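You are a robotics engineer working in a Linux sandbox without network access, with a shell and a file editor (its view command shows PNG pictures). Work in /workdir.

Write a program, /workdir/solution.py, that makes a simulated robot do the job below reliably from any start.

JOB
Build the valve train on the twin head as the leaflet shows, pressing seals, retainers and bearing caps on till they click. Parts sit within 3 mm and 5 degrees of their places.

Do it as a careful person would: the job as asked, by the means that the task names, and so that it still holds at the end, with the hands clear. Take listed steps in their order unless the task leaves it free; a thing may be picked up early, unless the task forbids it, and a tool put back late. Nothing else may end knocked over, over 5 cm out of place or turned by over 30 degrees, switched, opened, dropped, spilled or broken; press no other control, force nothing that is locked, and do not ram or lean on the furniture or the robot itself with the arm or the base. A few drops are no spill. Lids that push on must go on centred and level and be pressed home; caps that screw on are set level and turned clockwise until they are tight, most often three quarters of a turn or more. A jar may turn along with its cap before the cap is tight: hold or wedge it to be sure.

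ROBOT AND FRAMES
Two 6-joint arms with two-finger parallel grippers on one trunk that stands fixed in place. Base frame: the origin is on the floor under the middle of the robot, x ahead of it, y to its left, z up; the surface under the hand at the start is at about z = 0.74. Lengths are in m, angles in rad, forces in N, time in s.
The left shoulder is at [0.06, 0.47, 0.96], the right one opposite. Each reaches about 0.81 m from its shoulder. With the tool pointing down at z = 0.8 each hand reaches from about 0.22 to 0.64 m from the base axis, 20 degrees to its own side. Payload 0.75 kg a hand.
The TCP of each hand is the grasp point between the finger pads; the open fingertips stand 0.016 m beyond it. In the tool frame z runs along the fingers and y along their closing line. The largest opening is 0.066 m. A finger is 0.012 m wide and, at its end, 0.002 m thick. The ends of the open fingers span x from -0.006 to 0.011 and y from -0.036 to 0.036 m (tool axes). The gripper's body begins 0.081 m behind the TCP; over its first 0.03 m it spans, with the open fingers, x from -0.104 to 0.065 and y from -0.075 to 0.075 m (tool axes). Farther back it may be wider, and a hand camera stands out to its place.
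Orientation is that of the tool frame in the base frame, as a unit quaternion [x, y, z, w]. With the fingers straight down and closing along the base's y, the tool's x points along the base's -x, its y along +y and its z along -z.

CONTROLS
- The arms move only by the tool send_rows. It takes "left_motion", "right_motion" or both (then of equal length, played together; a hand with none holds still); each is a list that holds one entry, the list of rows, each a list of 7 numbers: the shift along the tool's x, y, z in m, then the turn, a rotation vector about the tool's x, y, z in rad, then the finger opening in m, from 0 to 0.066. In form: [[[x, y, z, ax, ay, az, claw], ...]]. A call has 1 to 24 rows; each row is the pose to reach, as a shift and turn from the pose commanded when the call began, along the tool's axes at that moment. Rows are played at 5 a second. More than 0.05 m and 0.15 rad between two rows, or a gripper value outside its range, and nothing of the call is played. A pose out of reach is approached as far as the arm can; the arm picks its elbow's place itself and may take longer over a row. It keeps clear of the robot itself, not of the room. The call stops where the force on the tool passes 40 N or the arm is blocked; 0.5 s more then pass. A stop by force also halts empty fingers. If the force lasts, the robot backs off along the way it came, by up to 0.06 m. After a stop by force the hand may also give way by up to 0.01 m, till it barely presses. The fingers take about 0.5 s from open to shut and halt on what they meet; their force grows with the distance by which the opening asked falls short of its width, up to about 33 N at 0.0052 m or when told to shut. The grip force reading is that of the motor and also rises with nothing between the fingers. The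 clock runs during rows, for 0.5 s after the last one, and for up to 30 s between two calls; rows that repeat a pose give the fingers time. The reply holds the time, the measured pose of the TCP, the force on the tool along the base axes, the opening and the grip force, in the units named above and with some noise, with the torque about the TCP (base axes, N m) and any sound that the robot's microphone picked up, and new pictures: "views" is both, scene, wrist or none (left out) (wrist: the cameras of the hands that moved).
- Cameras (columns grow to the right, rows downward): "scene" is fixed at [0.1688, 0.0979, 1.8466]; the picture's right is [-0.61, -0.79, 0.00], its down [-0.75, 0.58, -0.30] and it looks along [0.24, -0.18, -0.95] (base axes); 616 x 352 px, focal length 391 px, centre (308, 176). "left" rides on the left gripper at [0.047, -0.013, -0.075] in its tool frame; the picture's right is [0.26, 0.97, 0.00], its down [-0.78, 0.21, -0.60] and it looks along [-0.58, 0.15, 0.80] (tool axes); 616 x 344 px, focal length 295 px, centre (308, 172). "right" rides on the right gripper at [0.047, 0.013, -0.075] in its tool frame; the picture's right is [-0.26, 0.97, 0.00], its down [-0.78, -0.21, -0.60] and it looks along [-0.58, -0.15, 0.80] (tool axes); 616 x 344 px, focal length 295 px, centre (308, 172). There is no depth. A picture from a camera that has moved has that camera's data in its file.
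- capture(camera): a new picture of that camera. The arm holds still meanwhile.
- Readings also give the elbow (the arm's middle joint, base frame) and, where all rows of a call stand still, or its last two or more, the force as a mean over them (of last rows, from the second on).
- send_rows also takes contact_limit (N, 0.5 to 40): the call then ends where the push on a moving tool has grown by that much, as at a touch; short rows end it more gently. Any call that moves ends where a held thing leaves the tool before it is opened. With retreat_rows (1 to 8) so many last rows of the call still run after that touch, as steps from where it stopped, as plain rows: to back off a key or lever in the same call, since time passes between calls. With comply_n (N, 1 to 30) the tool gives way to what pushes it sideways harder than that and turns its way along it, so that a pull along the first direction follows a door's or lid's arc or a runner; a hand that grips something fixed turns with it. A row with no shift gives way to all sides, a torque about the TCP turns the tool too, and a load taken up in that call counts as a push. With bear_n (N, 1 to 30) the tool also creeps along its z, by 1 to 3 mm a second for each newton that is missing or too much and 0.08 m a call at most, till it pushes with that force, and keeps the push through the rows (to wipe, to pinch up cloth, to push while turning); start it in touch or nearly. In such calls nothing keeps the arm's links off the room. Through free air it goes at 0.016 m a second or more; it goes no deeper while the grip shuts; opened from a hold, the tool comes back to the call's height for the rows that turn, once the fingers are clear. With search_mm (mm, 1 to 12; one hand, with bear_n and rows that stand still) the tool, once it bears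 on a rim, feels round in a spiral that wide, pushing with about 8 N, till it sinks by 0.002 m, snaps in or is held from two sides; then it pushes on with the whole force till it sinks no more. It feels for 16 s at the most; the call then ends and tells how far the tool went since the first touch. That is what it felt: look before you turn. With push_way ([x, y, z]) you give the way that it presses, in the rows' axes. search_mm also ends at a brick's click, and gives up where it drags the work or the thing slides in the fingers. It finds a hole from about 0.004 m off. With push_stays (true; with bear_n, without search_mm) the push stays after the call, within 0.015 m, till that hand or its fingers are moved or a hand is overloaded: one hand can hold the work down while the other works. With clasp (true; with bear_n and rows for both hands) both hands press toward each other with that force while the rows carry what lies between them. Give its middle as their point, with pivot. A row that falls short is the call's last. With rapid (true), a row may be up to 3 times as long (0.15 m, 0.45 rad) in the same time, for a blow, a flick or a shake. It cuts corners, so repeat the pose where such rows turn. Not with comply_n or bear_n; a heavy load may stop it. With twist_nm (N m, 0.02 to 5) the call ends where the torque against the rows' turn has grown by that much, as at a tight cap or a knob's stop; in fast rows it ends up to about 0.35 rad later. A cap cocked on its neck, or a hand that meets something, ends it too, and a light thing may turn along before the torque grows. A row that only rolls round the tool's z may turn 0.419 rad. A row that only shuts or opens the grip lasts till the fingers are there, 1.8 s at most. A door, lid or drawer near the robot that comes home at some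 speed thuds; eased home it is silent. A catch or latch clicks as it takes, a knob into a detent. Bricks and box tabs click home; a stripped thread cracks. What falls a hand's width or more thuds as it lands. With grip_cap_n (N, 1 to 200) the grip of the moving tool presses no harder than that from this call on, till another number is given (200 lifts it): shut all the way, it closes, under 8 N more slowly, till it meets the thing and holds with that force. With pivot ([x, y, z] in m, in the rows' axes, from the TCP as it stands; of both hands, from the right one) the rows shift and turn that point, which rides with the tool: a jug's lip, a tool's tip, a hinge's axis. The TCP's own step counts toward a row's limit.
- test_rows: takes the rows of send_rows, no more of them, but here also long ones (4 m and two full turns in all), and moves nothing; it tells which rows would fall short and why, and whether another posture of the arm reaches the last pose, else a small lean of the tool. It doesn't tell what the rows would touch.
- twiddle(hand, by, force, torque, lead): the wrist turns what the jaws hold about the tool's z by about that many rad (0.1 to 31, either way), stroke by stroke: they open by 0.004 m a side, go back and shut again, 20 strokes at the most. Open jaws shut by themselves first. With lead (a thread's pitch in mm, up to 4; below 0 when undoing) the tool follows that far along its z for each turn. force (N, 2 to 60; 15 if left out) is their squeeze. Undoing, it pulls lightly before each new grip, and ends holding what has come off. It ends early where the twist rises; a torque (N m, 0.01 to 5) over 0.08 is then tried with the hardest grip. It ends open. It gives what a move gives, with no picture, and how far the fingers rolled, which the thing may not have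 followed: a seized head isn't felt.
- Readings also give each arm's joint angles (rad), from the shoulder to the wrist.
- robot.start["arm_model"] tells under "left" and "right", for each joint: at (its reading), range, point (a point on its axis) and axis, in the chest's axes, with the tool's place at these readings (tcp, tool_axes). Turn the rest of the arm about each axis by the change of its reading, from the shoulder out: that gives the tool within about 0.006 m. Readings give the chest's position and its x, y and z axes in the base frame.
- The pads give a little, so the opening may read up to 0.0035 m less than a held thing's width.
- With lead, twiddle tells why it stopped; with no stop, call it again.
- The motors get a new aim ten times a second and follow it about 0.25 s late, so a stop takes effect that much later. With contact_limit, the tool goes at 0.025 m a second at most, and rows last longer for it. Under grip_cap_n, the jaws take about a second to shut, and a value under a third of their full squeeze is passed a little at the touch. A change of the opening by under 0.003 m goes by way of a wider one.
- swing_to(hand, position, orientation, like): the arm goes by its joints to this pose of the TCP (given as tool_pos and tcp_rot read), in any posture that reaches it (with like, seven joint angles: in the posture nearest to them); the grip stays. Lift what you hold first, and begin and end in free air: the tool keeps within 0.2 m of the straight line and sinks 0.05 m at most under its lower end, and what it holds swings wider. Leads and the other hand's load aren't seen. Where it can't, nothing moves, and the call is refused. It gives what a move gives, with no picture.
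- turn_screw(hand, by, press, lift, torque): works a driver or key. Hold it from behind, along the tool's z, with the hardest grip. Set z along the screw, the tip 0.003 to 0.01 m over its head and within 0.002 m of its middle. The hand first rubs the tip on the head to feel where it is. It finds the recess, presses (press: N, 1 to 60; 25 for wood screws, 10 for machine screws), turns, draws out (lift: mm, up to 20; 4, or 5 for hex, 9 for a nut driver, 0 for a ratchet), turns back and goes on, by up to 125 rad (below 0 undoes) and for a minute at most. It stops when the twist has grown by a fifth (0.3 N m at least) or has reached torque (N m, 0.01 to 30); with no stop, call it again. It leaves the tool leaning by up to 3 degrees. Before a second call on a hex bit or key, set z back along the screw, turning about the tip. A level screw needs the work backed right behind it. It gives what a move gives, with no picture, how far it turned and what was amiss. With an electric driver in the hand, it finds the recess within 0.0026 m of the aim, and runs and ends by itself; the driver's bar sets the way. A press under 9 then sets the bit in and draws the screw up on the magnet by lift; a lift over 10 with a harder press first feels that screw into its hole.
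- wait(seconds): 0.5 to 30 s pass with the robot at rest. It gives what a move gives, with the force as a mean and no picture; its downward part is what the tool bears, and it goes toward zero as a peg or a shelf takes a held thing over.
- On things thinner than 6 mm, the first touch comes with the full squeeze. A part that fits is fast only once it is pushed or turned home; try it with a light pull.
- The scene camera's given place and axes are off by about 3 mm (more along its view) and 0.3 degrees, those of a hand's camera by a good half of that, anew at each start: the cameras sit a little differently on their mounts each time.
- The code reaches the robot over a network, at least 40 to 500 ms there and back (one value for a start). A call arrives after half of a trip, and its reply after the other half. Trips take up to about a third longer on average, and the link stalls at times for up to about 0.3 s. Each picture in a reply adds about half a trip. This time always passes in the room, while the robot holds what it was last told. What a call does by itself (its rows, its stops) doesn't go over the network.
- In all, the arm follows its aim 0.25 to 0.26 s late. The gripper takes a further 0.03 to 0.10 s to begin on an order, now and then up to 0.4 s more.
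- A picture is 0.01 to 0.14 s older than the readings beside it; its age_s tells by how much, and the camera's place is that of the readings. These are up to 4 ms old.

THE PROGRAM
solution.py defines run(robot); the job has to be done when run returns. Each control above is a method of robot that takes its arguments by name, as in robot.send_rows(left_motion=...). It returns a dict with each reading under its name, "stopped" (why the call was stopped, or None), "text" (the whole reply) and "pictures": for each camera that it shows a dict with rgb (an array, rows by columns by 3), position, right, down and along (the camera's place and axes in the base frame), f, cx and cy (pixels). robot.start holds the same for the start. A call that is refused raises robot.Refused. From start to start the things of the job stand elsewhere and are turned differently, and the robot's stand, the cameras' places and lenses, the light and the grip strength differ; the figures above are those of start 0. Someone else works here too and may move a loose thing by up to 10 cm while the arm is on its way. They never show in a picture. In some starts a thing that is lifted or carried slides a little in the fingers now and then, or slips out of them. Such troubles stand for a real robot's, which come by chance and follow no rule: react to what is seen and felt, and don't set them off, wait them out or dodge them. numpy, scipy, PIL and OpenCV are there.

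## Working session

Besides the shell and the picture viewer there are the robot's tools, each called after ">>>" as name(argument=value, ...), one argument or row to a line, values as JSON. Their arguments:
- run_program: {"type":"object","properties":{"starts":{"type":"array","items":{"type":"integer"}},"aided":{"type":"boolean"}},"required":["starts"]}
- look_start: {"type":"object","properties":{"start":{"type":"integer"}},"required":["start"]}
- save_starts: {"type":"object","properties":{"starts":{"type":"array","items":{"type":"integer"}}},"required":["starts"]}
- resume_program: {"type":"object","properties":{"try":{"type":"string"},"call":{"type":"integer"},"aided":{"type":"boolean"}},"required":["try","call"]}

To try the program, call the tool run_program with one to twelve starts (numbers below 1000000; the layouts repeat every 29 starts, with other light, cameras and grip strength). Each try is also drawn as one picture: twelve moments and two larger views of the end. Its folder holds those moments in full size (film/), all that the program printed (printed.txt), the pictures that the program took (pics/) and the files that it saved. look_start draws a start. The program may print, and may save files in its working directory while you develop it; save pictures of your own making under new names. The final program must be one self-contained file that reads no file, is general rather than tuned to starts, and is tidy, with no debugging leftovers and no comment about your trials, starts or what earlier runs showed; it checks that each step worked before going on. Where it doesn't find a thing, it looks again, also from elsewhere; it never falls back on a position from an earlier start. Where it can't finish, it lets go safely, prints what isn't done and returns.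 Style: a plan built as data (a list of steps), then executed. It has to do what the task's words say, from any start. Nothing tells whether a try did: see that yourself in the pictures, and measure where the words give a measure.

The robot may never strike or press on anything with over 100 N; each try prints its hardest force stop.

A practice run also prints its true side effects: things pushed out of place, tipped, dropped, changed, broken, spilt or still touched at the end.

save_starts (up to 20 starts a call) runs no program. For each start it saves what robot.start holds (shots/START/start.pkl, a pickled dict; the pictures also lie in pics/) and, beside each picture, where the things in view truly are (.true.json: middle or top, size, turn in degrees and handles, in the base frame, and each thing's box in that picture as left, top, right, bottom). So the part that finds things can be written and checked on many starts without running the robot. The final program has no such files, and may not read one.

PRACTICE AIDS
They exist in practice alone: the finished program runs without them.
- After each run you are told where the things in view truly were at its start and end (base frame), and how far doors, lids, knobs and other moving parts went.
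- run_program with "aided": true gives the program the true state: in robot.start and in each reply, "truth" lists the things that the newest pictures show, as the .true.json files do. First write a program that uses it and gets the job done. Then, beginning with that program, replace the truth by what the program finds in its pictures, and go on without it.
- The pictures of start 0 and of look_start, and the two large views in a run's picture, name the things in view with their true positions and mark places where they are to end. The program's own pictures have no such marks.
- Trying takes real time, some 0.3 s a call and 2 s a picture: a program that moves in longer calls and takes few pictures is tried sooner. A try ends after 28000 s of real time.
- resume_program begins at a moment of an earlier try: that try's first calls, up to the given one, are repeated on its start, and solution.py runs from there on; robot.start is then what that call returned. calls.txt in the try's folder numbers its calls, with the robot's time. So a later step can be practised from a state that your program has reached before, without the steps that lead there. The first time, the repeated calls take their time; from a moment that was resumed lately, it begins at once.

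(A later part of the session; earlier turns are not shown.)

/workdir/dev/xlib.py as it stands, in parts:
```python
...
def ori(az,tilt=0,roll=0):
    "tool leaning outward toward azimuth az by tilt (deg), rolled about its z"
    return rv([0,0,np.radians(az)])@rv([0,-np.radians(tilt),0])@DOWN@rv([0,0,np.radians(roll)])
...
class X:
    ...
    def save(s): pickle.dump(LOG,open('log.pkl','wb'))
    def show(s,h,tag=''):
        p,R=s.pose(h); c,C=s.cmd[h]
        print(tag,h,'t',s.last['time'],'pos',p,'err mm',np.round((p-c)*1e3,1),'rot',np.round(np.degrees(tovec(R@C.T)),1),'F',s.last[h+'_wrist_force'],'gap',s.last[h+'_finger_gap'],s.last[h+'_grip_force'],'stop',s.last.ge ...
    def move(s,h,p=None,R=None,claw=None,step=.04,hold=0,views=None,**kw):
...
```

>>> run_program(
  starts=[0],
  aided=true,
)

```text
start 0: the program ran to its end; ended at 22 s after 16 calls; force stops 0; side effects: none; picture: runs/004_start0/film.png
truly, at the start (base frame, m): blue valve spring middle [0.502, 0.292, 0.764], turned 38.0 degrees; bucket tappet middle [0.292, 0.2, 0.752], turned 151.0 degrees; blue valve spring middle [0.289, 0.273, 0.758], turned 108.0 degrees; bucket tappet middle [0.331, 0.024, 0.752], turned -180.0 degrees; blue valve spring middle [0.569, 0.278, 0.764], turned 83.0 degrees; bucket tappet middle [0.4, 0.413, 0.752], turned -102.0 degrees; blue valve spring middle [0.359, 0.2, 0.764], turned -88.0 degrees; bucket tappet middle [0.439, 0.313, 0.758], turned -170.0 degrees; cam housing middle [0.339, -0.334, 0.764], turned -91.0 degrees; camshaft middle [0.445, -0.361, 0.77], turned -102.0 degrees; stem seal middle [0.319, 0.345, 0.752], turned -105.0 degrees; spring retainer middle [0.371, 0.081, 0.745], turned -160.0 degrees; stem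 seal middle [0.618, 0.248, 0.746], turned 96.0 degrees; spring retainer middle [0.584, -0.082, 0.745], turned 162.0 degrees; spring retainer middle [0.381, 0.313, 0.751], turned -76.0 degrees; spring retainer middle [0.354, -0.028, 0.745], turned 148.0 degrees
truly, at the end (base frame, m): blue valve spring middle [0.502, 0.292, 0.764], turned 38.0 degrees; bucket tappet middle [0.292, 0.2, 0.752], turned 151.0 degrees; bucket tappet middle [0.331, 0.024, 0.752], turned -180.0 degrees; blue valve spring middle [0.569, 0.278, 0.764], turned 83.0 degrees; bucket tappet middle [0.4, 0.413, 0.752], turned -102.0 degrees; bucket tappet middle [0.439, 0.313, 0.758], turned -170.0 degrees; cam housing middle [0.339, -0.334, 0.764], turned -91.0 degrees; camshaft middle [0.445, -0.361, 0.77], turned -102.0 degrees; spring retainer middle [0.584, -0.082, 0.745], turned 162.0 degrees; spring retainer middle [0.381, 0.313, 0.751], turned -76.0 degrees; spring retainer middle [0.354, -0.028, 0.745], turned 148.0 degrees; bearing cap middle [0.628, -0.156, 0.749], turned 144.0 degrees; bearing cap middle [0.546, -0.337, 0.749], turned 162.0 degrees; kitting board middle [0.445, 0.25, 0.743], turned -90.0 degrees; camshaft rest middle [0.447, -0.356, 0.755], turned -102.0 degrees; leaflet middle [0.795, -0.141, 0.873], turned -83.0 degrees
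753]}, {'name': 'spring retainer', 'centre': [0.584, -0.082, 0.745], 'size': [0.024, 0.024, 0.011], 'yaw': 162.0, 'tilt': 0, 'foot_top_z': [0.74, 0.751]}, {'name': 'spring retainer', 'centre': [0.381, 0.313, 0.751], 'size': [0.024, 0.024, 0.011], 'yaw': -76.0, 'tilt': 0, 'foot_top_z': [0.746, 0.757]}, {'name': 'spring retainer', 'centre': [0.354, -0.028, 0.745], 'size': [0.024, 0.024, 0.011], 'yaw': 148.0, 'tilt': 0, 'foot_top_z': [0.74, 0.751]}]}
 left t 1.6 pos [0.2994 0.3501 1.0501] err mm [-0.6  0.1  0.1] rot [-0.2  0.5  0. ] F [4.5, -2.2, 2.5] gap 0.066 0.1 stop None
 right t 3.2 pos [ 0.4198 -0.1374  0.9931] err mm [-0.2  2.6 -6.9] rot [-0.4  1.  -0.4] F [6.2, 7.2, 0.6] gap 0.066 0.1 stop None
4.985863924026489
 right t 4.6 pos [ 0.5464 -0.0922  0.9789] err mm [-3.6 -2.2 -1.1] rot [-0.1  0.6 -0. ] F [-7.8, -7.7, -1.4] gap 0.066 0.1 stop None
7.703330993652344
 right t 5.7 pos [ 0.5548 -0.0283  0.9793] err mm [-5.2  1.7 -0.7] rot [0.  0.7 0.5] F [-8.6, -10.0, -2.3] gap 0.066 0.0 stop None
9.866527795791626
 right t 6.9 pos [ 0.55   -0.0904  0.8651] err mm [  0.   -0.4 -14.9] rot [-0.8  1.3 -0.5] F [10.2, 9.7, -1.7] gap 0.066 0.0 stop None
12.384521961212158
 right t 7.9 pos [ 0.5651 -0.0186  0.8807] err mm [-4.9  1.4  0.7] rot [0.3 0.6 0.1] F [-8.8, -9.5, -0.1] gap 0.066 0.1 stop None
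14.515672206878662
 right t 11.9 pos [ 0.3014 -0.3464  1.0482] err mm [ 1.4  3.6 -1.8] rot [ 0.5 -0.1  0. ] F [4.3, 1.6, 0.9] gap 0.066 0.0 stop None
 left t 14.0 pos [0.4162 0.1425 0.9996] err mm [-3.8  2.5 -0.4] rot [0.2 0.5 0.4] F [-3.5, 3.7, -1.1] gap 0.066 0.1 stop None
22.71549391746521
 left t 15.5 pos [0.5483 0.1014 0.9807] err mm [-1.7  1.4  0.7] rot [-0.2  0.1 -0. ] F [-6.9, 6.3, -1.9] gap 0.066 0.0 stop None
25.1731960773468
 left t 16.5 pos [0.5583 0.0269 0.9821] err mm [-1.7 -3.1  2.1] rot [-0.2  0.4 -0.3] F [-7.1, 7.4, -1.7] gap 0.066 0.1 stop None
27.08996343612671
 left t 17.8 pos [0.5488 0.0896 0.8642] err mm [ -1.2  -0.4 -15.8] rot [1.1 1.3 0.3] F [9.7, -10.2, -1.8] gap 0.066 0.1 stop None
28.752156257629395
 left t 18.9 pos [0.568  0.0389 0.8806] err mm [-2.  -1.1  0.6] rot [ 0.1  0.5 -0.1] F [-6.4, 6.9, 0.3] gap 0.066 0.1 stop None
31.167614936828613
 left t 20.5 pos [0.4514 0.0495 0.9178] err mm [  1.4  -0.5 -12.2] rot [1.  0.5 0.1] F [8.2, -10.6, -0.4] gap 0.066 0.2 stop None
33.84156250953674
 left t 21.7 pos [0.4201 0.0516 0.8876] err mm [  0.1   1.6 -12.4] rot [ 1.4  0.8 -0. ] F [6.8, -10.2, -0.8] gap 0.066 0.0 stop None
35.684043169021606
taken
```

```bash
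cd /workdir; ls runs/004_start0 runs/004_start0/pics | tr '\n' ' '; head -c 1500 runs/004_start0/printed.txt; cat runs/004_start0/calls.txt | cut -c1-150 | head -5
cat > dev/mont.py <<'EOF'
import sys,cv2,numpy as np
# mont.py out cols scale [r] files...
out,cols,sc=sys.argv[1],int(sys.argv[2]),float(sys.argv[3]); fs=sys.argv[4:]
rot=fs[0]=='r'
if rot: fs=fs[1:]
ims=[]
for f in fs:
    im=cv2.imread(f)
    if rot: im=cv2.rotate(im,cv2.ROTATE_180)
    im=cv2.resize(im,None,fx=sc,fy=sc,interpolation=cv2.INTER_CUBIC if sc>=1 else cv2.INTER_AREA)
    cv2.putText(im,f.split('/')[-1][:-4],(4,14),0,0.5,(0,255,255),1); ims.append(im)
H=max(i.shape[0] for i in ims);W=max(i.shape[1] for i in ims)
ims=[cv2.copyMakeBorder(i,0,H-i.shape[0],0,W-i.shape[1],0) for i in ims]
while len(ims)%cols: ims.append(ims[0]*0)
cv2.imwrite(out,np.vstack([np.hstack(ims[i:i+cols]) for i in range(0,len(ims),cols)]))
EOF
python3 dev/mont.py v/a.png 3 1 r runs/004_start0/pics/0[01][0-9]_{right,left}.png
```

```text
runs/004_start0: calls.txt film film.png log.pkl pics printed.txt solution.py  runs/004_start0/pics: 000_left.json 000_left.png 000_right.json 000_right.png 000_scene.json 000_scene.png 002_right.json 002_right.png 003_right.json 003_right.png 004_right.json 004_right.png 006_right.json 006_right.png 007_right.json 007_right.png 011_left.json 011_left.png 012_left.json 012_left.png 013_left.json 013_left.png 014_left.json 014_left.png 016_left.json 016_left.png 017_left.json 017_left.png 018_left.json 018_left.png 019_scene.json 019_scene.png /workdir/runs/004_start0 ['.link', 'solution.py', 'printed.txt', 'pics'] 2 True
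time: 1.6
left_tool_pos: [0.2994, 0.3501, 1.0501]
left_tcp_rot: [0.002, 1.0, 0.003, -0.008]
left_wrist_force: [4.5, -2.2, 2.5]
left_wrist_torque: [0.1, 0.17, 0.03]
left_finger_gap: 0.066
left_grip_force: 0.1
left_joint angles: [0.464, -0.288, 0.0, 1.909, 0.0, 1.541, 0.461]
left_elbow: [0.0349, 0.4831, 1.2651]
right_tool_pos: [0.3299, -0.1241, 1.0204]
right_tcp_rot: [-0.002, 1.0, -0.007, -0.006]
right_wrist_force: [-1.7, -2.0, -1.5]
right_wrist_torque: [0.14, -0.09, 0.0]
right_finger_gap: 0.066
right_grip_force: 0.0
right_joint angles: [0.908, 0.29, 0.0, 1.316, 0.002, 1.555, 0.904]
right_elbow: [0.148, -0.358, 1.2311]
left joints allow a turn about the tool's z of: [3.491, -2.443]
chest position: [-0.0001, 0.0001, 0.96]
chest axes: [[1.0, 0.0, 0.0], [0.0, 1.0, 0.0], [0.0, 0.0, 1.0]]
{'stopped': None, 'time': 1.6, 'left_tool_pos': [0.2994, 0.3501, 1.0501], 'left_tcp_rot': [0.002, 1.0, 0.003, -0.008], 'left_wrist_force': [4.5, -2.2, 2.5], 'left_wrist_torque': [0.1, 0.17, 0.03], 'left_finger_gap': 0.066, 'left_grip_force': 0.1, 'left_joint angles': [0.464, -0.288, 0.0, 1.909, 0.0, 1.541, 0.461], 'left_elbow': [0.0349, 0.4831, 1.2651], 'right_tool_pos': [0.3299, -0.1241, 1.0204], 'right_tcp_rot': [-0.002, 1.0, -0.007, -0.006], 'right_wrist_force': [-1.7, -2.0, -1.5], 'right_wrist_torque': [0.14, -0.09, 0.0], 'right_finger_gap': 0.066, 'right_grip_force': 0.0, 'right_joint angles': [0.908, 0.29, 0.0, 1.1 1.6 s send_rows
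2 3.2 s send_rows
3 4.6 s send_rows
4 5.7 s send_rows
5 6.9 s send_rows
```

View /workdir/v/a.png

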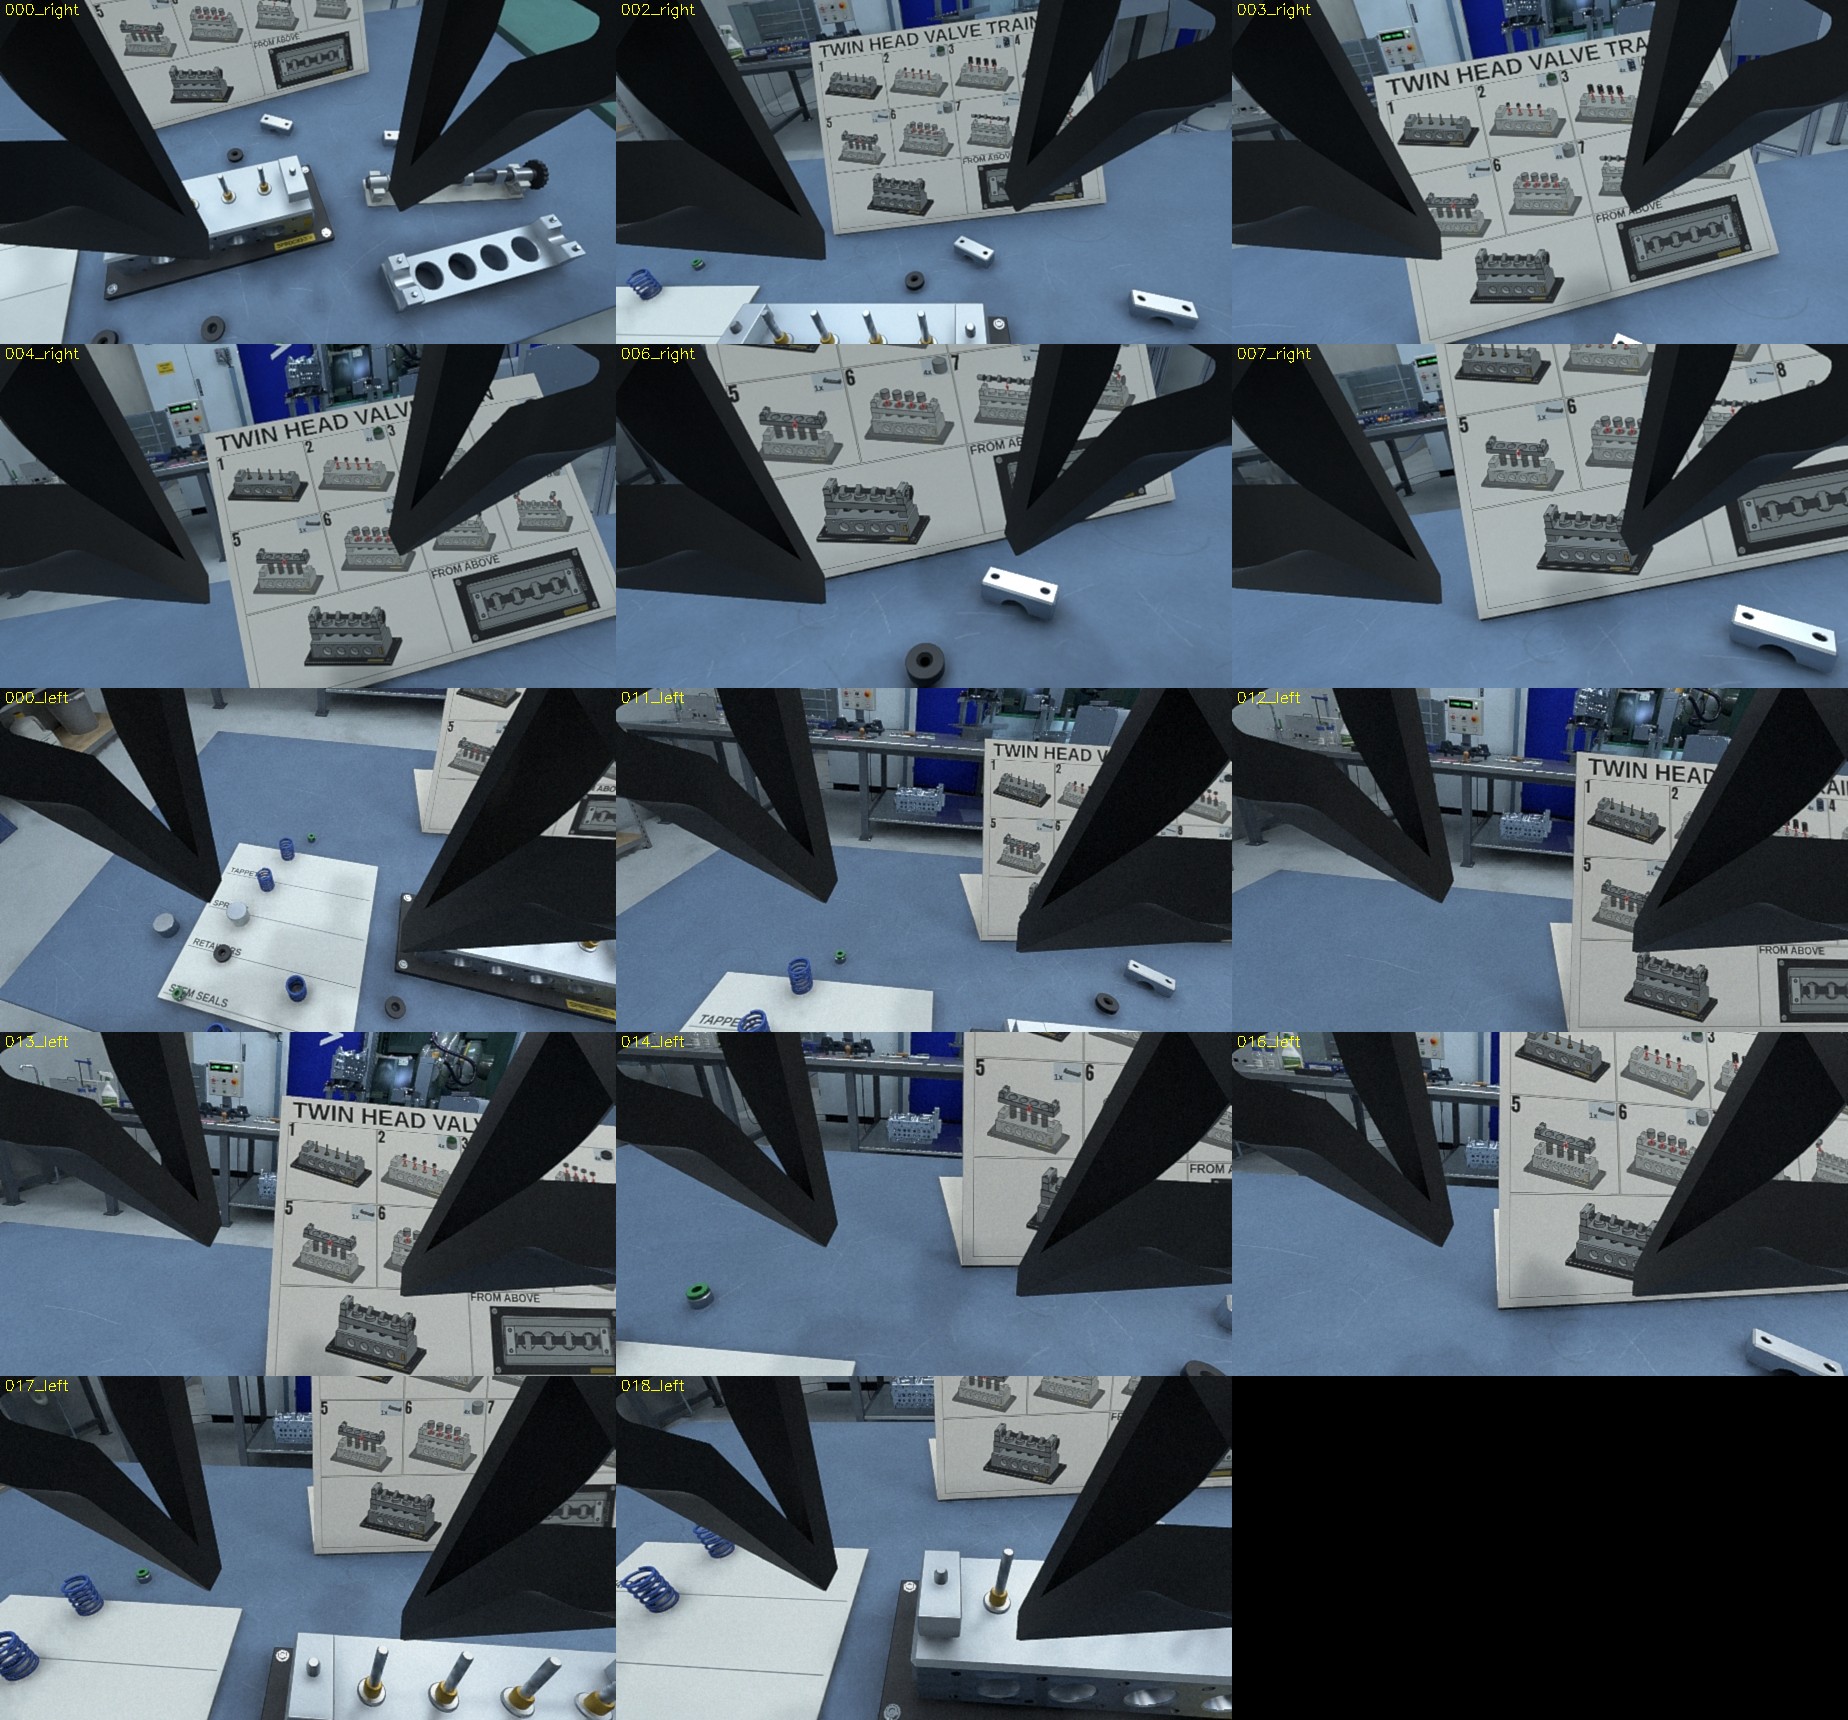

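```bash
cd /workdir; python3 -c "
import pickle
L=pickle.load(open('runs/004_start0/log.pkl','rb'))
seen={}
for tag,r,c in L:
    for t in r.get('truth',[]): seen[(t['name'],tuple(t['centre']))]=t
for k,t in sorted(seen.items()): print(t)
print(L[2][1].keys()); print(L[-1][1].keys())
"
```

```text
{'name': 'bearing cap', 'centre': [0.546, -0.337, 0.749], 'size': [0.02, 0.052, 0.018], 'yaw': 162.0, 'tilt': 0, 'foot_top_z': [0.74, 0.758]}
{'name': 'bearing cap', 'centre': [0.628, -0.156, 0.749], 'size': [0.02, 0.052, 0.018], 'yaw': 144.0, 'tilt': 0, 'foot_top_z': [0.74, 0.758]}
{'name': 'blue valve spring', 'centre': [0.289, 0.273, 0.758], 'size': [0.024, 0.024, 0.036], 'yaw': 108.0, 'tilt': 0, 'foot_top_z': [0.74, 0.776]}
{'name': 'blue valve spring', 'centre': [0.359, 0.2, 0.764], 'size': [0.024, 0.024, 0.036], 'yaw': -88.0, 'tilt': 0, 'foot_top_z': [0.746, 0.782]}
{'name': 'blue valve spring', 'centre': [0.502, 0.292, 0.764], 'size': [0.024, 0.024, 0.036], 'yaw': 38.0, 'tilt': 0, 'foot_top_z': [0.746, 0.782]}
{'name': 'blue valve spring', 'centre': [0.569, 0.278, 0.764], 'size': [0.024, 0.024, 0.036], 'yaw': 83.0, 'tilt': 0, 'foot_top_z': [0.746, 0.782]}
{'name': 'bucket tappet', 'centre': [0.292, 0.2, 0.752], 'size': [0.03, 0.03, 0.024], 'yaw': 151.0, 'tilt': 0, 'foot_top_z': [0.74, 0.764]}
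{'name': 'bucket tappet', 'centre': [0.331, 0.024, 0.752], 'size': [0.03, 0.03, 0.024], 'yaw': -180.0, 'tilt': 0, 'foot_top_z': [0.74, 0.764]}
{'name': 'bucket tappet', 'centre': [0.4, 0.413, 0.752], 'size': [0.03, 0.03, 0.024], 'yaw': -102.0, 'tilt': 0, 'foot_top_z': [0.74, 0.764]}
{'name': 'bucket tappet', 'centre': [0.439, 0.313, 0.758], 'size': [0.03, 0.03, 0.024], 'yaw': -170.0, 'tilt': 0, 'foot_top_z': [0.746, 0.77]}
{'name': 'cam housing', 'centre': [0.339, -0.334, 0.764], 'size': [0.222, 0.052, 0.048], 'yaw': -91.0, 'tilt': 0, 'foot_top_z': [0.74, 0.788]}
{'name': 'camshaft', 'centre': [0.445, -0.361, 0.77], 'size': [0.234, 0.042, 0.042], 'yaw': -102.0, 'tilt': 4, 'foot_top_z': [0.748, 0.792]}
{'name': 'camshaft rest', 'centre': [0.447, -0.356, 0.755], 'size': [0.22, 0.044, 0.031], 'yaw': -102.0, 'tilt': 0, 'foot_top_z': [0.74, 0.771]}
{'name': 'kitting board', 'centre': [0.445, 0.25, 0.743], 'size': [0.25, 0.27, 0.006], 'yaw': -90.0, 'tilt': 0, 'foot_top_z': [0.74, 0.746]}
{'name': 'leaflet', 'centre': [0.795, -0.141, 0.873], 'size': [0.42, 0.193, 0.265], 'yaw': -83.0, 'tilt': 0, 'foot_top_z': [0.74, 1.005]}
{'name': 'spring retainer', 'centre': [0.354, -0.028, 0.745], 'size': [0.024, 0.024, 0.011], 'yaw': 148.0, 'tilt': 0, 'foot_top_z': [0.74, 0.751]}
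{'name': 'spring retainer', 'centre': [0.371, 0.081, 0.745], 'size': [0.024, 0.024, 0.011], 'yaw': -160.0, 'tilt': 0, 'foot_top_z': [0.74, 0.751]}
{'name': 'spring retainer', 'centre': [0.381, 0.313, 0.751], 'size': [0.024, 0.024, 0.011], 'yaw': -76.0, 'tilt': 0, 'foot_top_z': [0.746, 0.757]}
{'name': 'spring retainer', 'centre': [0.584, -0.082, 0.745], 'size': [0.024, 0.024, 0.011], 'yaw': 162.0, 'tilt': 0, 'foot_top_z': [0.74, 0.751]}
{'name': 'stem seal', 'centre': [0.319, 0.345, 0.752], 'size': [0.014, 0.014, 0.013], 'yaw': -105.0, 'tilt': 0, 'foot_top_z': [0.746, 0.759]}
{'name': 'stem seal', 'centre': [0.618, 0.248, 0.746], 'size': [0.014, 0.014, 0.013], 'yaw': 96.0, 'tilt': 0, 'foot_top_z': [0.74, 0.753]}
dict_keys(['stopped', 'text', 'time', 'left_tool_pos', 'left_tcp_rot', 'left_wrist_force', 'left_wrist_torque', 'left_finger_gap', 'left_grip_force', 'left_joint angles', 'left_elbow', 'right_tool_pos', 'right_tcp_rot', 'right_wrist_force', 'right_wrist_torque', 'right_finger_gap', 'right_grip_force', 'right_joint angles', 'right_elbow', "right joints allow a turn about the tool's z of", 'chest position', 'chest axes', 'truth', 'pictures'])
dict_keys(['stopped', 'text', 'taken', 'truth', 'pictures'])
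```

View /workdir/runs/004_start0/film.png

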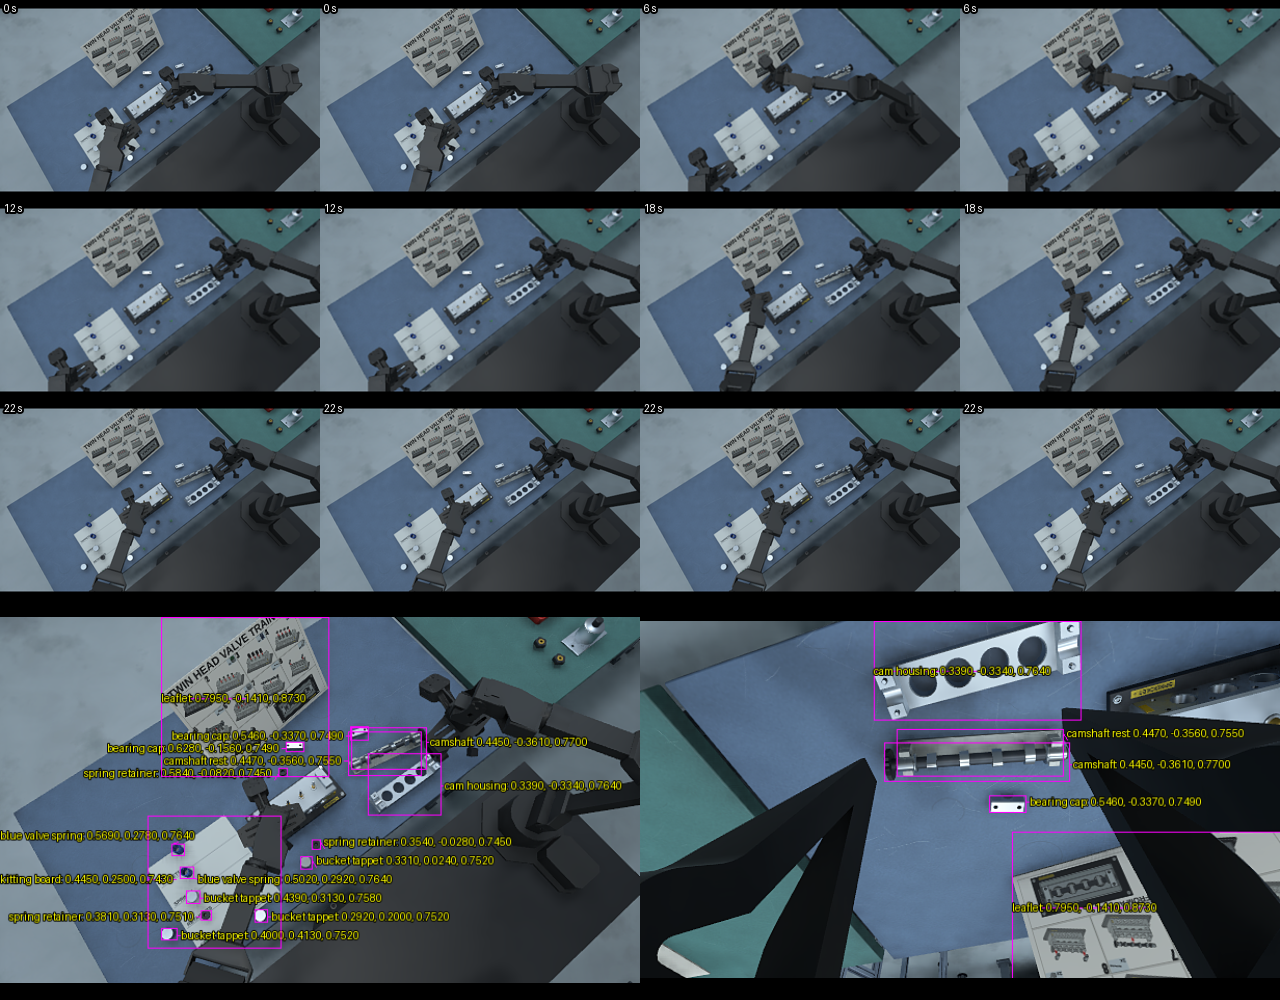

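```bash
cd /workdir; cat >> dev/xlib.py <<'EOF'
CAM={'left':np.array([.047,-.013,-.075]),'right':np.array([.047,.013,-.075])}
def look(x,h,target,az,tilt,dist,claw=None,roll=0):
    R=ori(az,tilt,roll); d=-CAM[h]/np.linalg.norm(CAM[h])
    p=np.asarray(target)-R@d*(dist-.0895)
    x.move(h,p+[0,0,.008],R,claw=claw,views='wrist'); x.show(h)
EOF
cat dev/xlib.py > solution.py; cat >> solution.py <<'EOF'
def run(robot):
    x=X(robot)
    x.move('left',[.3,.35,1.05])
    c=np.array([.70,-.153,.74]); u=np.array([np.sin(np.radians(7)),-np.cos(np.radians(7)),0]); n=np.array([np.cos(np.radians(7)),np.sin(np.radians(7)),0]); up=n*.47+[0,0,.883]
    for a,b in [(.15,.22),(.05,.22),(-.05,.22),(.15,.14),(.05,.14),(-.05,.14),(.1,.06),(-.08,.06)]:
        look(x,'right',c+u*a+up*b,12,42 if b>.1 else 30,.175)
    x.move('right',[.45,-.3,.95],ori(10,10))
    for t,az,tl,d in [([.445,-.42,.77],0,-20,.16),([.445,-.3,.77],0,-20,.16),([.445,-.42,.77],0,10,.16),([.445,-.3,.77],0,10,.16),([.445,-.46,.77],70,0,.15),([.339,-.41,.78],70,0,.16),([.339,-.41,.78],0,0,.16),([.339,-.26,.78],0,10,.16),([.339,-.334,.78],0,-25,.2),([.546,-.337,.75],60,20,.14),([.354,-.028,.745],50,0,.125),([.331,.024,.755],50,0,.135)]:
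        look(x,'right',t,az,tl,d); 
        if t[0]==.546: x.move('right',x.cmd['right'][0]+[0,0,.1])
    x.move('right',x.cmd['right'][0]+[0,0,.1])
    x.move('right',[.3,-.35,1.05],ori(0,0))
    for t,az,tl,d in [([.319,.345,.752],-30,0,.125),([.618,.248,.746],-30,15,.135),([.569,.278,.764],-30,15,.135),([.381,.313,.751],-30,0,.125)]:
        look(x,'left',t,az,tl,d+.1);look(x,'left',t,az,tl,d); x.move('left',x.cmd['left'][0]+[0,0,.06])
    x.save()
EOF
```

```text
(no output)
```

>>> run_program(
  starts=[0],
)

```text
start 0: the program ran to its end; ended at 59 s after 37 calls; force stops 0; side effects: none; picture: runs/005_start0/film.png
truly, at the start (base frame, m): blue valve spring middle [0.502, 0.292, 0.764], turned 38.0 degrees; bucket tappet middle [0.292, 0.2, 0.752], turned 151.0 degrees; blue valve spring middle [0.289, 0.273, 0.758], turned 108.0 degrees; bucket tappet middle [0.331, 0.024, 0.752], turned -180.0 degrees; blue valve spring middle [0.569, 0.278, 0.764], turned 83.0 degrees; bucket tappet middle [0.4, 0.413, 0.752], turned -102.0 degrees; blue valve spring middle [0.359, 0.2, 0.764], turned -88.0 degrees; bucket tappet middle [0.439, 0.313, 0.758], turned -170.0 degrees; cam housing middle [0.339, -0.334, 0.764], turned -91.0 degrees; camshaft middle [0.445, -0.361, 0.77], turned -102.0 degrees; stem seal middle [0.319, 0.345, 0.752], turned -105.0 degrees; spring retainer middle [0.371, 0.081, 0.745], turned -160.0 degrees; stem seal middle [0.618, 0.248, 0.746], turned 96.0 degrees; spring retainer middle [0.584, -0.082, 0.745], turned 162.0 degrees; spring retainer middle [0.381, 0.313, 0.751], turned -76.0 degrees; spring retainer middle [0.354, -0.028, 0.745], turned 148.0 degrees
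truly, at the end (base frame, m): blue valve spring middle [0.502, 0.292, 0.764], turned 38.0 degrees; bucket tappet middle [0.292, 0.2, 0.752], turned 151.0 degrees; blue valve spring middle [0.289, 0.273, 0.758], turned 108.0 degrees; bucket tappet middle [0.331, 0.024, 0.752], turned -180.0 degrees; blue valve spring middle [0.569, 0.278, 0.764], turned 83.0 degrees; bucket tappet middle [0.4, 0.413, 0.752], turned -102.0 degrees; blue valve spring middle [0.359, 0.2, 0.764], turned -88.0 degrees; bucket tappet middle [0.439, 0.313, 0.758], turned -170.0 degrees; cam housing middle [0.339, -0.334, 0.764], turned -91.0 degrees; camshaft middle [0.445, -0.361, 0.77], turned -102.0 degrees; spring retainer middle [0.371, 0.081, 0.745], turned -160.0 degrees; spring retainer middle [0.584, -0.082, 0.745], turned 162.0 degrees; spring retainer middle [0.381, 0.313, 0.751], turned -76.0 degrees; spring retainer middle [0.354, -0.028, 0.745], turned 148.0 degrees; bearing cap middle [0.628, -0.156, 0.749], turned 144.0 degrees; bearing cap middle [0.546, -0.337, 0.749], turned 162.0 degrees
 [   7.1 -104.9   -1.7] rot [ 0.8 -0.2  0.4] F [-7.6, -1.0, 0.1] gap 0.066 0.1 stop None
 right t 21.2 pos [ 0.4078 -0.5142  0.825 ] err mm [   9.5 -104.4   -4.8] rot [0.9 1.1 0.1] F [6.3, -0.9, -2.4] gap 0.066 0.1 stop None
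 right t 22.4 pos [ 0.4048 -0.3957  0.8292] err mm [   6.5 -105.9   -0.6] rot [0.6 0.2 0. ] F [-4.2, -0.8, -0.4] gap 0.066 0.1 stop None
 right t 25.1 pos [ 0.4331 -0.5873  0.8246] err mm [   7.2 -100.4   -4.1] rot [ 1.1  0.1 -0.4] F [-5.5, 2.2, 1.4] gap 0.066 0.1 stop None
 right t 26.3 pos [ 0.3289 -0.5454  0.8404] err mm [  12.2 -104.1   -6.7] rot [1.1 0.5 0. ] F [4.4, -1.8, -1.8] gap 0.066 0.0 stop None
 right t 29.0 pos [ 0.3123 -0.5036  0.8438] err mm [  10.3 -103.8   -3.3] rot [1.1 0.3 0.1] F [5.6, -1.0, -1.8] gap 0.066 0.1 stop None
 right t 30.4 pos [ 0.3004 -0.3569  0.8396] err mm [   8.1 -107.1   -0.2] rot [0.5 0.2 0. ] F [-2.9, -0.9, 1.5] gap 0.066 0.0 stop None
 right t 32.1 pos [ 0.3326 -0.4229  0.8938] err mm [   7.1 -105.    -2.7] rot [ 0.8 -0.4  0.1] F [-4.4, -0.5, 1.9] gap 0.066 0.0 stop None
 right t 34.7 pos [ 0.5252 -0.4688  0.7853] err mm [   5.3 -101.3   -3.4] rot [ 0.6  0.7 -0.2] F [-4.8, 2.0, 2.1] gap 0.066 0.0 stop None
 right t 38.5 pos [ 0.3457 -0.1455  0.7842] err mm [   7.6 -106.5    1.4] rot [ 0.4 -0.1  0.3] F [-4.5, -5.0, 1.7] gap 0.066 0.1 stop None
 right t 39.6 pos [ 0.3186 -0.0986  0.801 ] err mm [ 8.000e+00 -1.085e+02 -1.000e-01] rot [ 0.3 -0.1  0.3] F [-3.8, -5.2, 0.5] gap 0.066 0.1 stop None
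 left t 45.0 pos [0.2482 0.3618 0.8795] err mm [ 0.7 -1.7  5.9] rot [-0.6 -0.3  0.5] F [0.8, 0.6, 2.8] gap 0.066 0.0 stop None
 left t 46.2 pos [0.2958 0.3493 0.7926] err mm [-4.5 -0.6  2.8] rot [-0.2  0.4 -0.3] F [-3.4, 1.4, 2.4] gap 0.066 0.0 stop None
 left t 49.0 pos [0.5125 0.2823 0.8521] err mm [-3.6 -0.1  0.1] rot [-0.3  0.3  0.1] F [-6.0, 1.7, 0.5] gap 0.066 0.1 stop None
 left t 50.2 pos [0.5819 0.2548 0.7847] err mm [-4.2 -4.   0. ] rot [-0.4  0.5  0.1] F [-6.7, 3.0, 1.3] gap 0.066 0.0 stop None
 left t 52.6 pos [0.4646 0.3105 0.8613] err mm [-2.5 -1.9 -8.7] rot [-0.   1.3  0.1] F [5.4, -2.3, -2.2] gap 0.066 0.1 stop None
 left t 53.9 pos [0.5294 0.2877 0.8031] err mm [-7.7 -1.1  0.4] rot [-0.2  0.7  0.1] F [-5.8, 2.1, 2.4] gap 0.066 0.0 stop None
 left t 56.7 pos [0.3115 0.3283 0.8705] err mm [ 2.  -3.2 -2.1] rot [-0.3  0.2  0.1] F [5.0, -2.0, -2.5] gap 0.066 0.1 stop None
 left t 57.9 pos [0.3582 0.317  0.792 ] err mm [-4.1 -0.9  3.2] rot [-0.2  0.3 -0. ] F [-4.2, 1.7, 1.6] gap 0.066 0.1 stop None
```

```bash
cd /workdir; head -10 runs/005_start0/printed.txt; python3 -c "
import pickle
L=pickle.load(open('runs/005_start0/log.pkl','rb'))
for tag,r,c in L[1:12]:
    print([l for l in r['text'].split('\n') if not l.startswith(('left_','right_','chest','time'))])
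"; ls runs/005_start0/pics | grep png | tr '\n' ' '; python3 dev/mont.py v/a.png 2 1.5 r $(ls runs/005_start0/pics/*right.png | sed -n 2,9p)
```

```text
 right t 4.7 pos [ 0.7361 -0.2947  0.9613] err mm [-2.7 -0.7 -4.2] rot [ 0.3  1.  -0.4] F [-13.0, -2.9, -1.4] gap 0.066 0.1 stop None
 right t 6.0 pos [ 0.7235 -0.2026  0.9623] err mm [-3.1 -7.8 -3.2] rot [0.1 0.8 0.4] F [-6.7, -3.5, 0.7] gap 0.066 0.1 stop None
 right t 6.8 pos [ 0.7242 -0.2025  0.9616] err mm [   9.8 -107.    -3.9] rot [ 0.2  0.7 -0.1] F [-3.1, -2.1, 1.0] gap 0.066 0.0 stop None
 right t 8.8 pos [ 0.7104 -0.4057  0.8746] err mm [   9.  -107.1  -20.2] rot [ 0.4  2.1 -0.3] F [11.9, 0.6, -2.2] gap 0.066 0.0 stop None
 right t 10.0 pos [ 0.6929 -0.3034  0.8795] err mm [   3.6 -104.   -15.3] rot [0.4 1.7 0.4] F [-3.4, -1.3, -1.9] gap 0.066 0.1 stop None
 right t 11.3 pos [ 0.6831 -0.2055  0.8939] err mm [   6.  -105.4   -0.9] rot [0.4 0.6 0.3] F [-9.7, -4.6, 0.5] gap 0.066 0.0 stop None
 right t 12.9 pos [ 0.6742 -0.3587  0.8277] err mm [   9.7 -106.5  -12.9] rot [ 0.5  0.9 -0.4] F [8.1, 1.3, -2.0] gap 0.066 0.2 stop None
 right t 14.5 pos [ 0.6475 -0.1755  0.8383] err mm [   5.  -102.    -2.3] rot [0.5 0.4 0.3] F [-10.2, -6.7, 0.7] gap 0.066 0.0 stop None
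 right t 18.3 pos [ 0.4393 -0.5115  0.8436] err mm [   8.9 -101.7   -2.6] rot [ 1.1 -0.2 -0.2] F [-5.8, 0.9, 1.1] gap 0.066 0.0 stop None
 right t 19.6 pos [ 0.4375 -0.3947  0.8445] err mm [   7.1 -104.9   -1.7] rot [ 0.8 -0.2  0.4] F [-7.6, -1.0, 0.1] gap 0.066 0.1 stop None
["left joints allow a turn about the tool's z of: [3.491, -2.443]"]
["right joints allow a turn about the tool's z of: [2.967, -3.142]"]
['right hand out of reach, approached as far as the arm can: row 3 (row 3: the arm is stretched; short by 0.012 m and 0.0 rad)', "right joints allow a turn about the tool's z of: [2.793, -3.142]"]
['right hand out of reach, approached as far as the arm can: row 1 (row 1: the arm is stretched; short by 0.029 m and 0.0 rad)', "right joints allow a turn about the tool's z of: [2.793, -3.142]"]
["right joints allow a turn about the tool's z of: [3.316, -2.793]"]
["right joints allow a turn about the tool's z of: [2.967, -3.142]"]
["right joints allow a turn about the tool's z of: [2.618, -3.316]"]
["right joints allow a turn about the tool's z of: [3.142, -2.967]"]
["right joints allow a turn about the tool's z of: [2.618, -3.316]"]
["right joints allow a turn about the tool's z of: [2.967, -2.967]"]
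["right joints allow a turn about the tool's z of: [3.142, -2.967]"]
000_left.png 000_right.png 000_scene.png 002_right.png 003_right.png 005_right.png 006_right.png 007_right.png 008_right.png 010_right.png 011_right.png 014_right.png 015_right.png 016_right.png 017_right.png 019_right.png 020_right.png 021_right.png 023_right.png 024_right.png 025_right.png 028_right.png 029_right.png 033_left.png 034_left.png 037_left.png 038_left.png 041_left.png 042_left.png 044_left.png 046_left.png 
```

View /workdir/v/a.png

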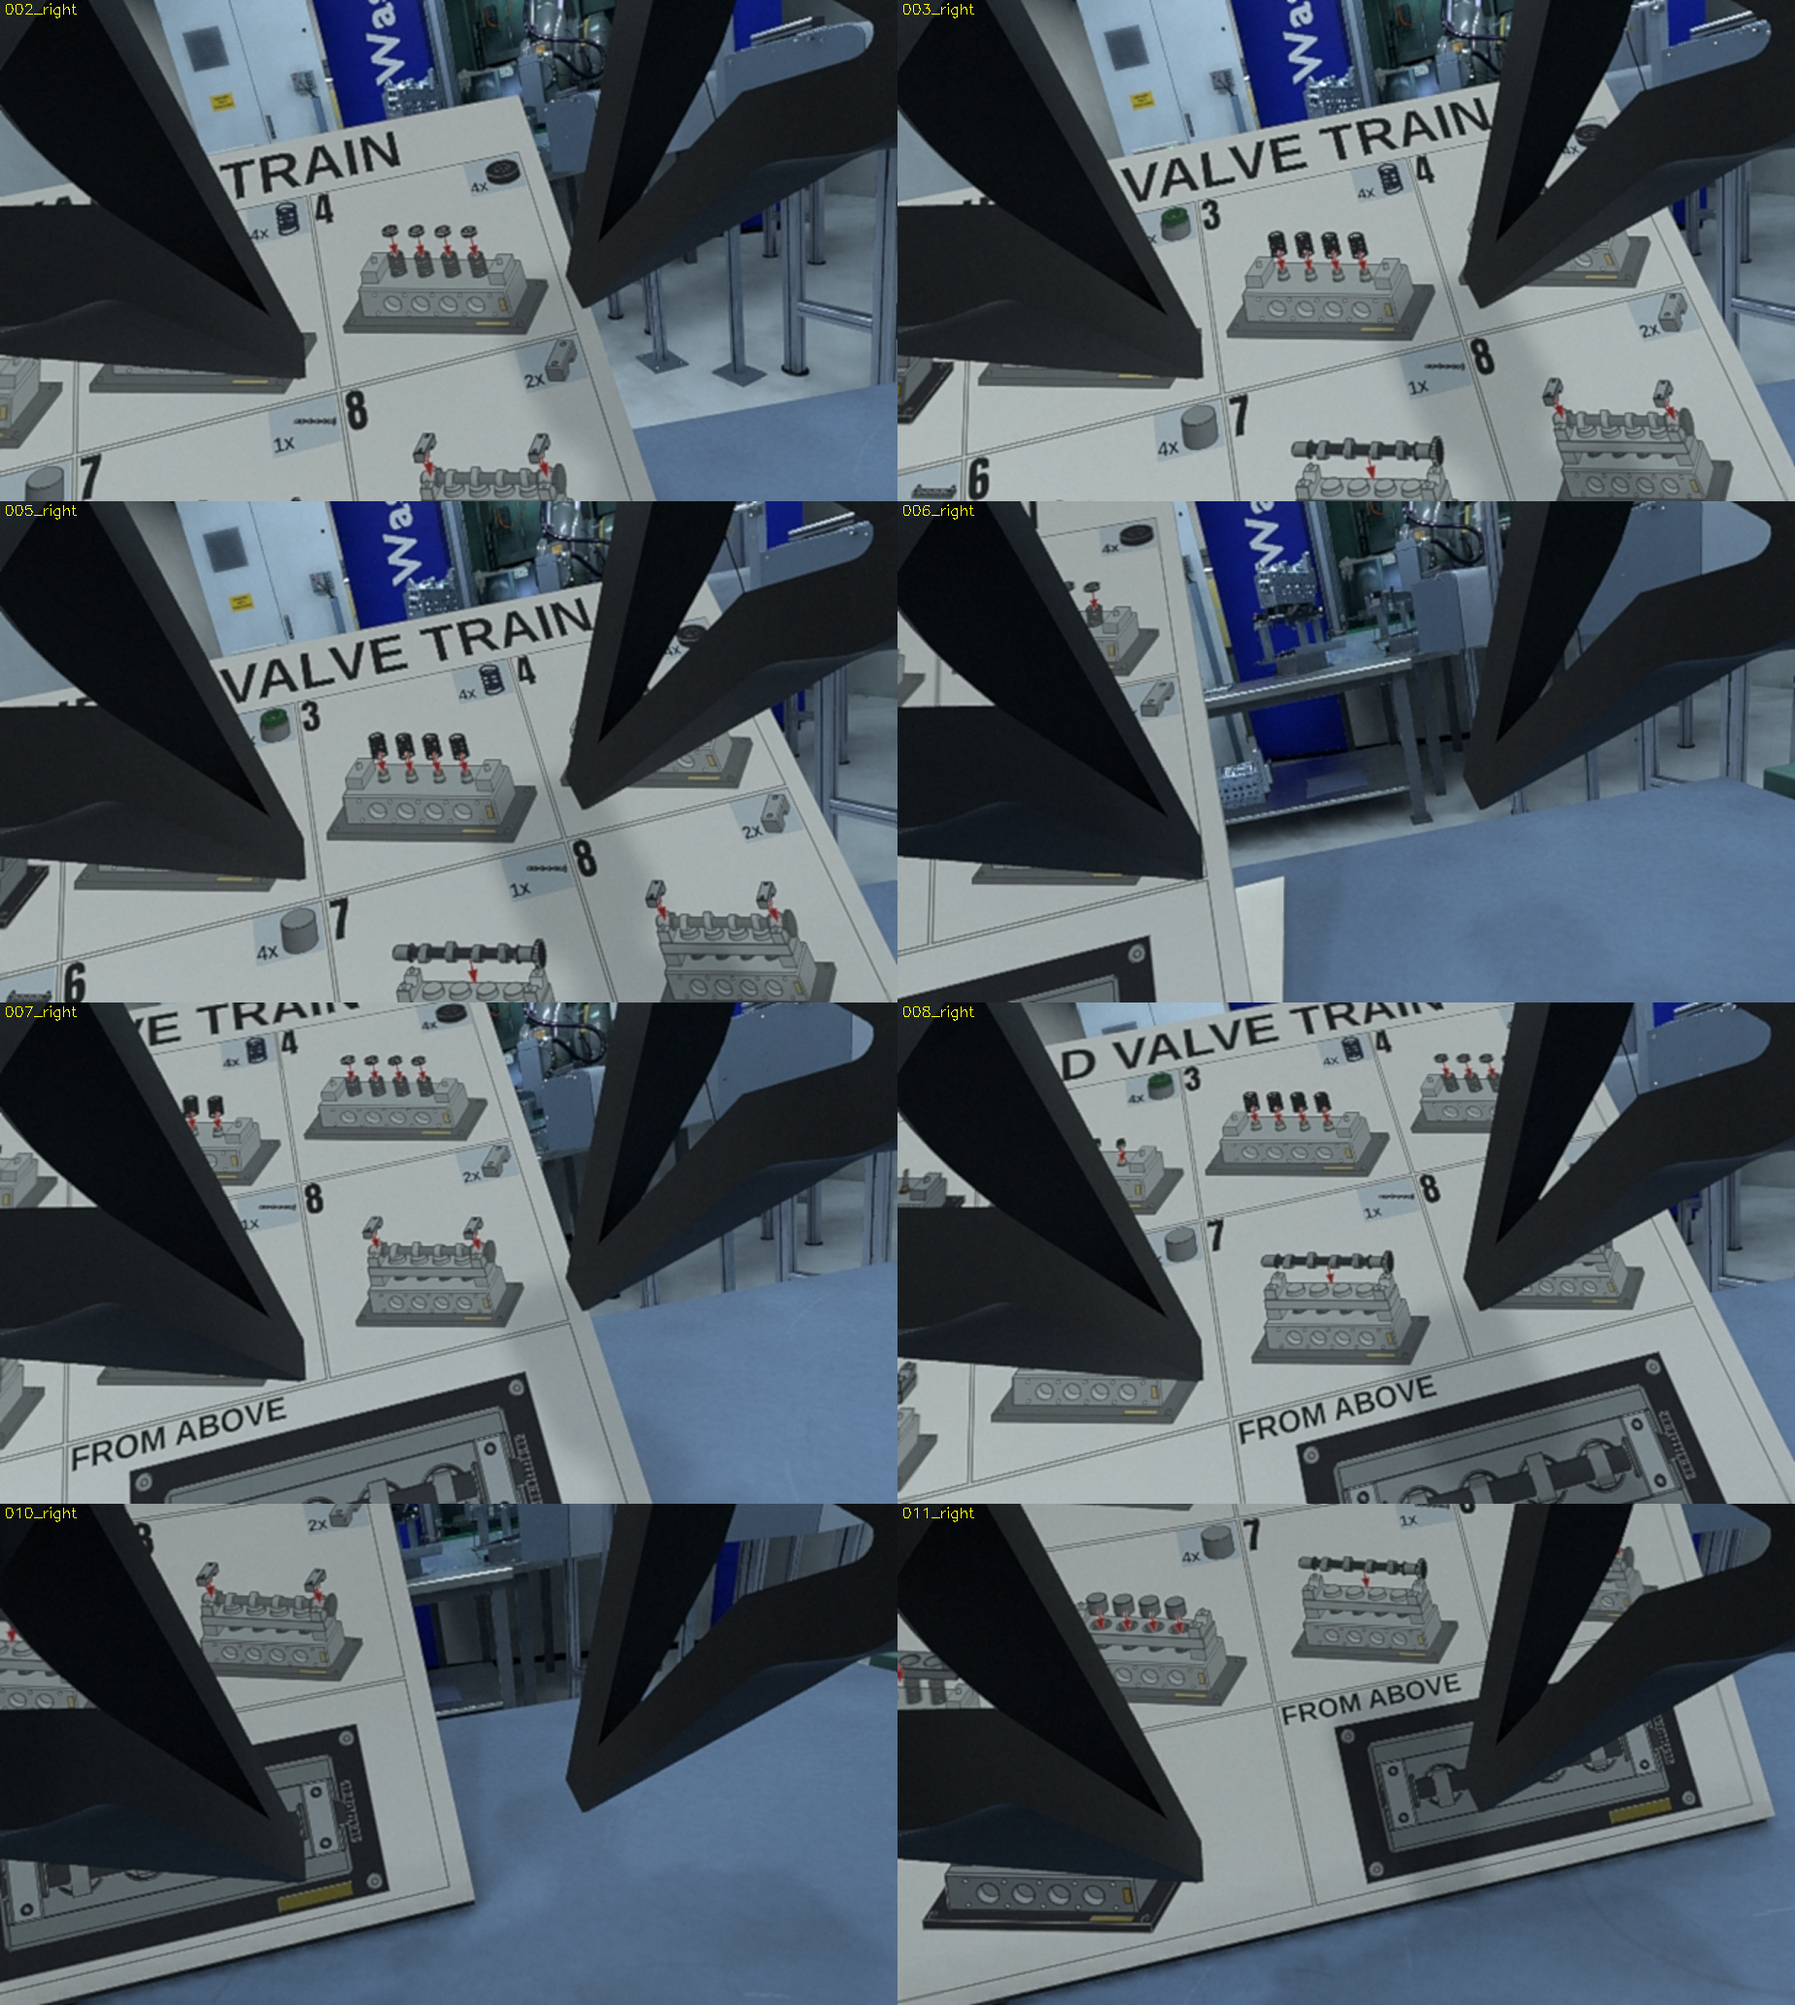

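```bash
cd /workdir; P=runs/005_start0/pics; python3 dev/mont.py v/a.png 2 1.5 r $P/{014,015,016,017,021,023,024,029}_right.png; python3 - <<'EOF'
import cv2,numpy as np
P='/workdir/runs/005_start0/pics/'
ims=[cv2.resize(cv2.rotate(cv2.imread(P+f'{n}_left.png'),cv2.ROTATE_180)[150:320,230:400],None,fx=2.7,fy=2.7,interpolation=cv2.INTER_CUBIC) for n in ['034','038','042','046']]
cv2.imwrite('/workdir/v/b.png',np.hstack(ims))
EOF
```

```text
(no output)
```

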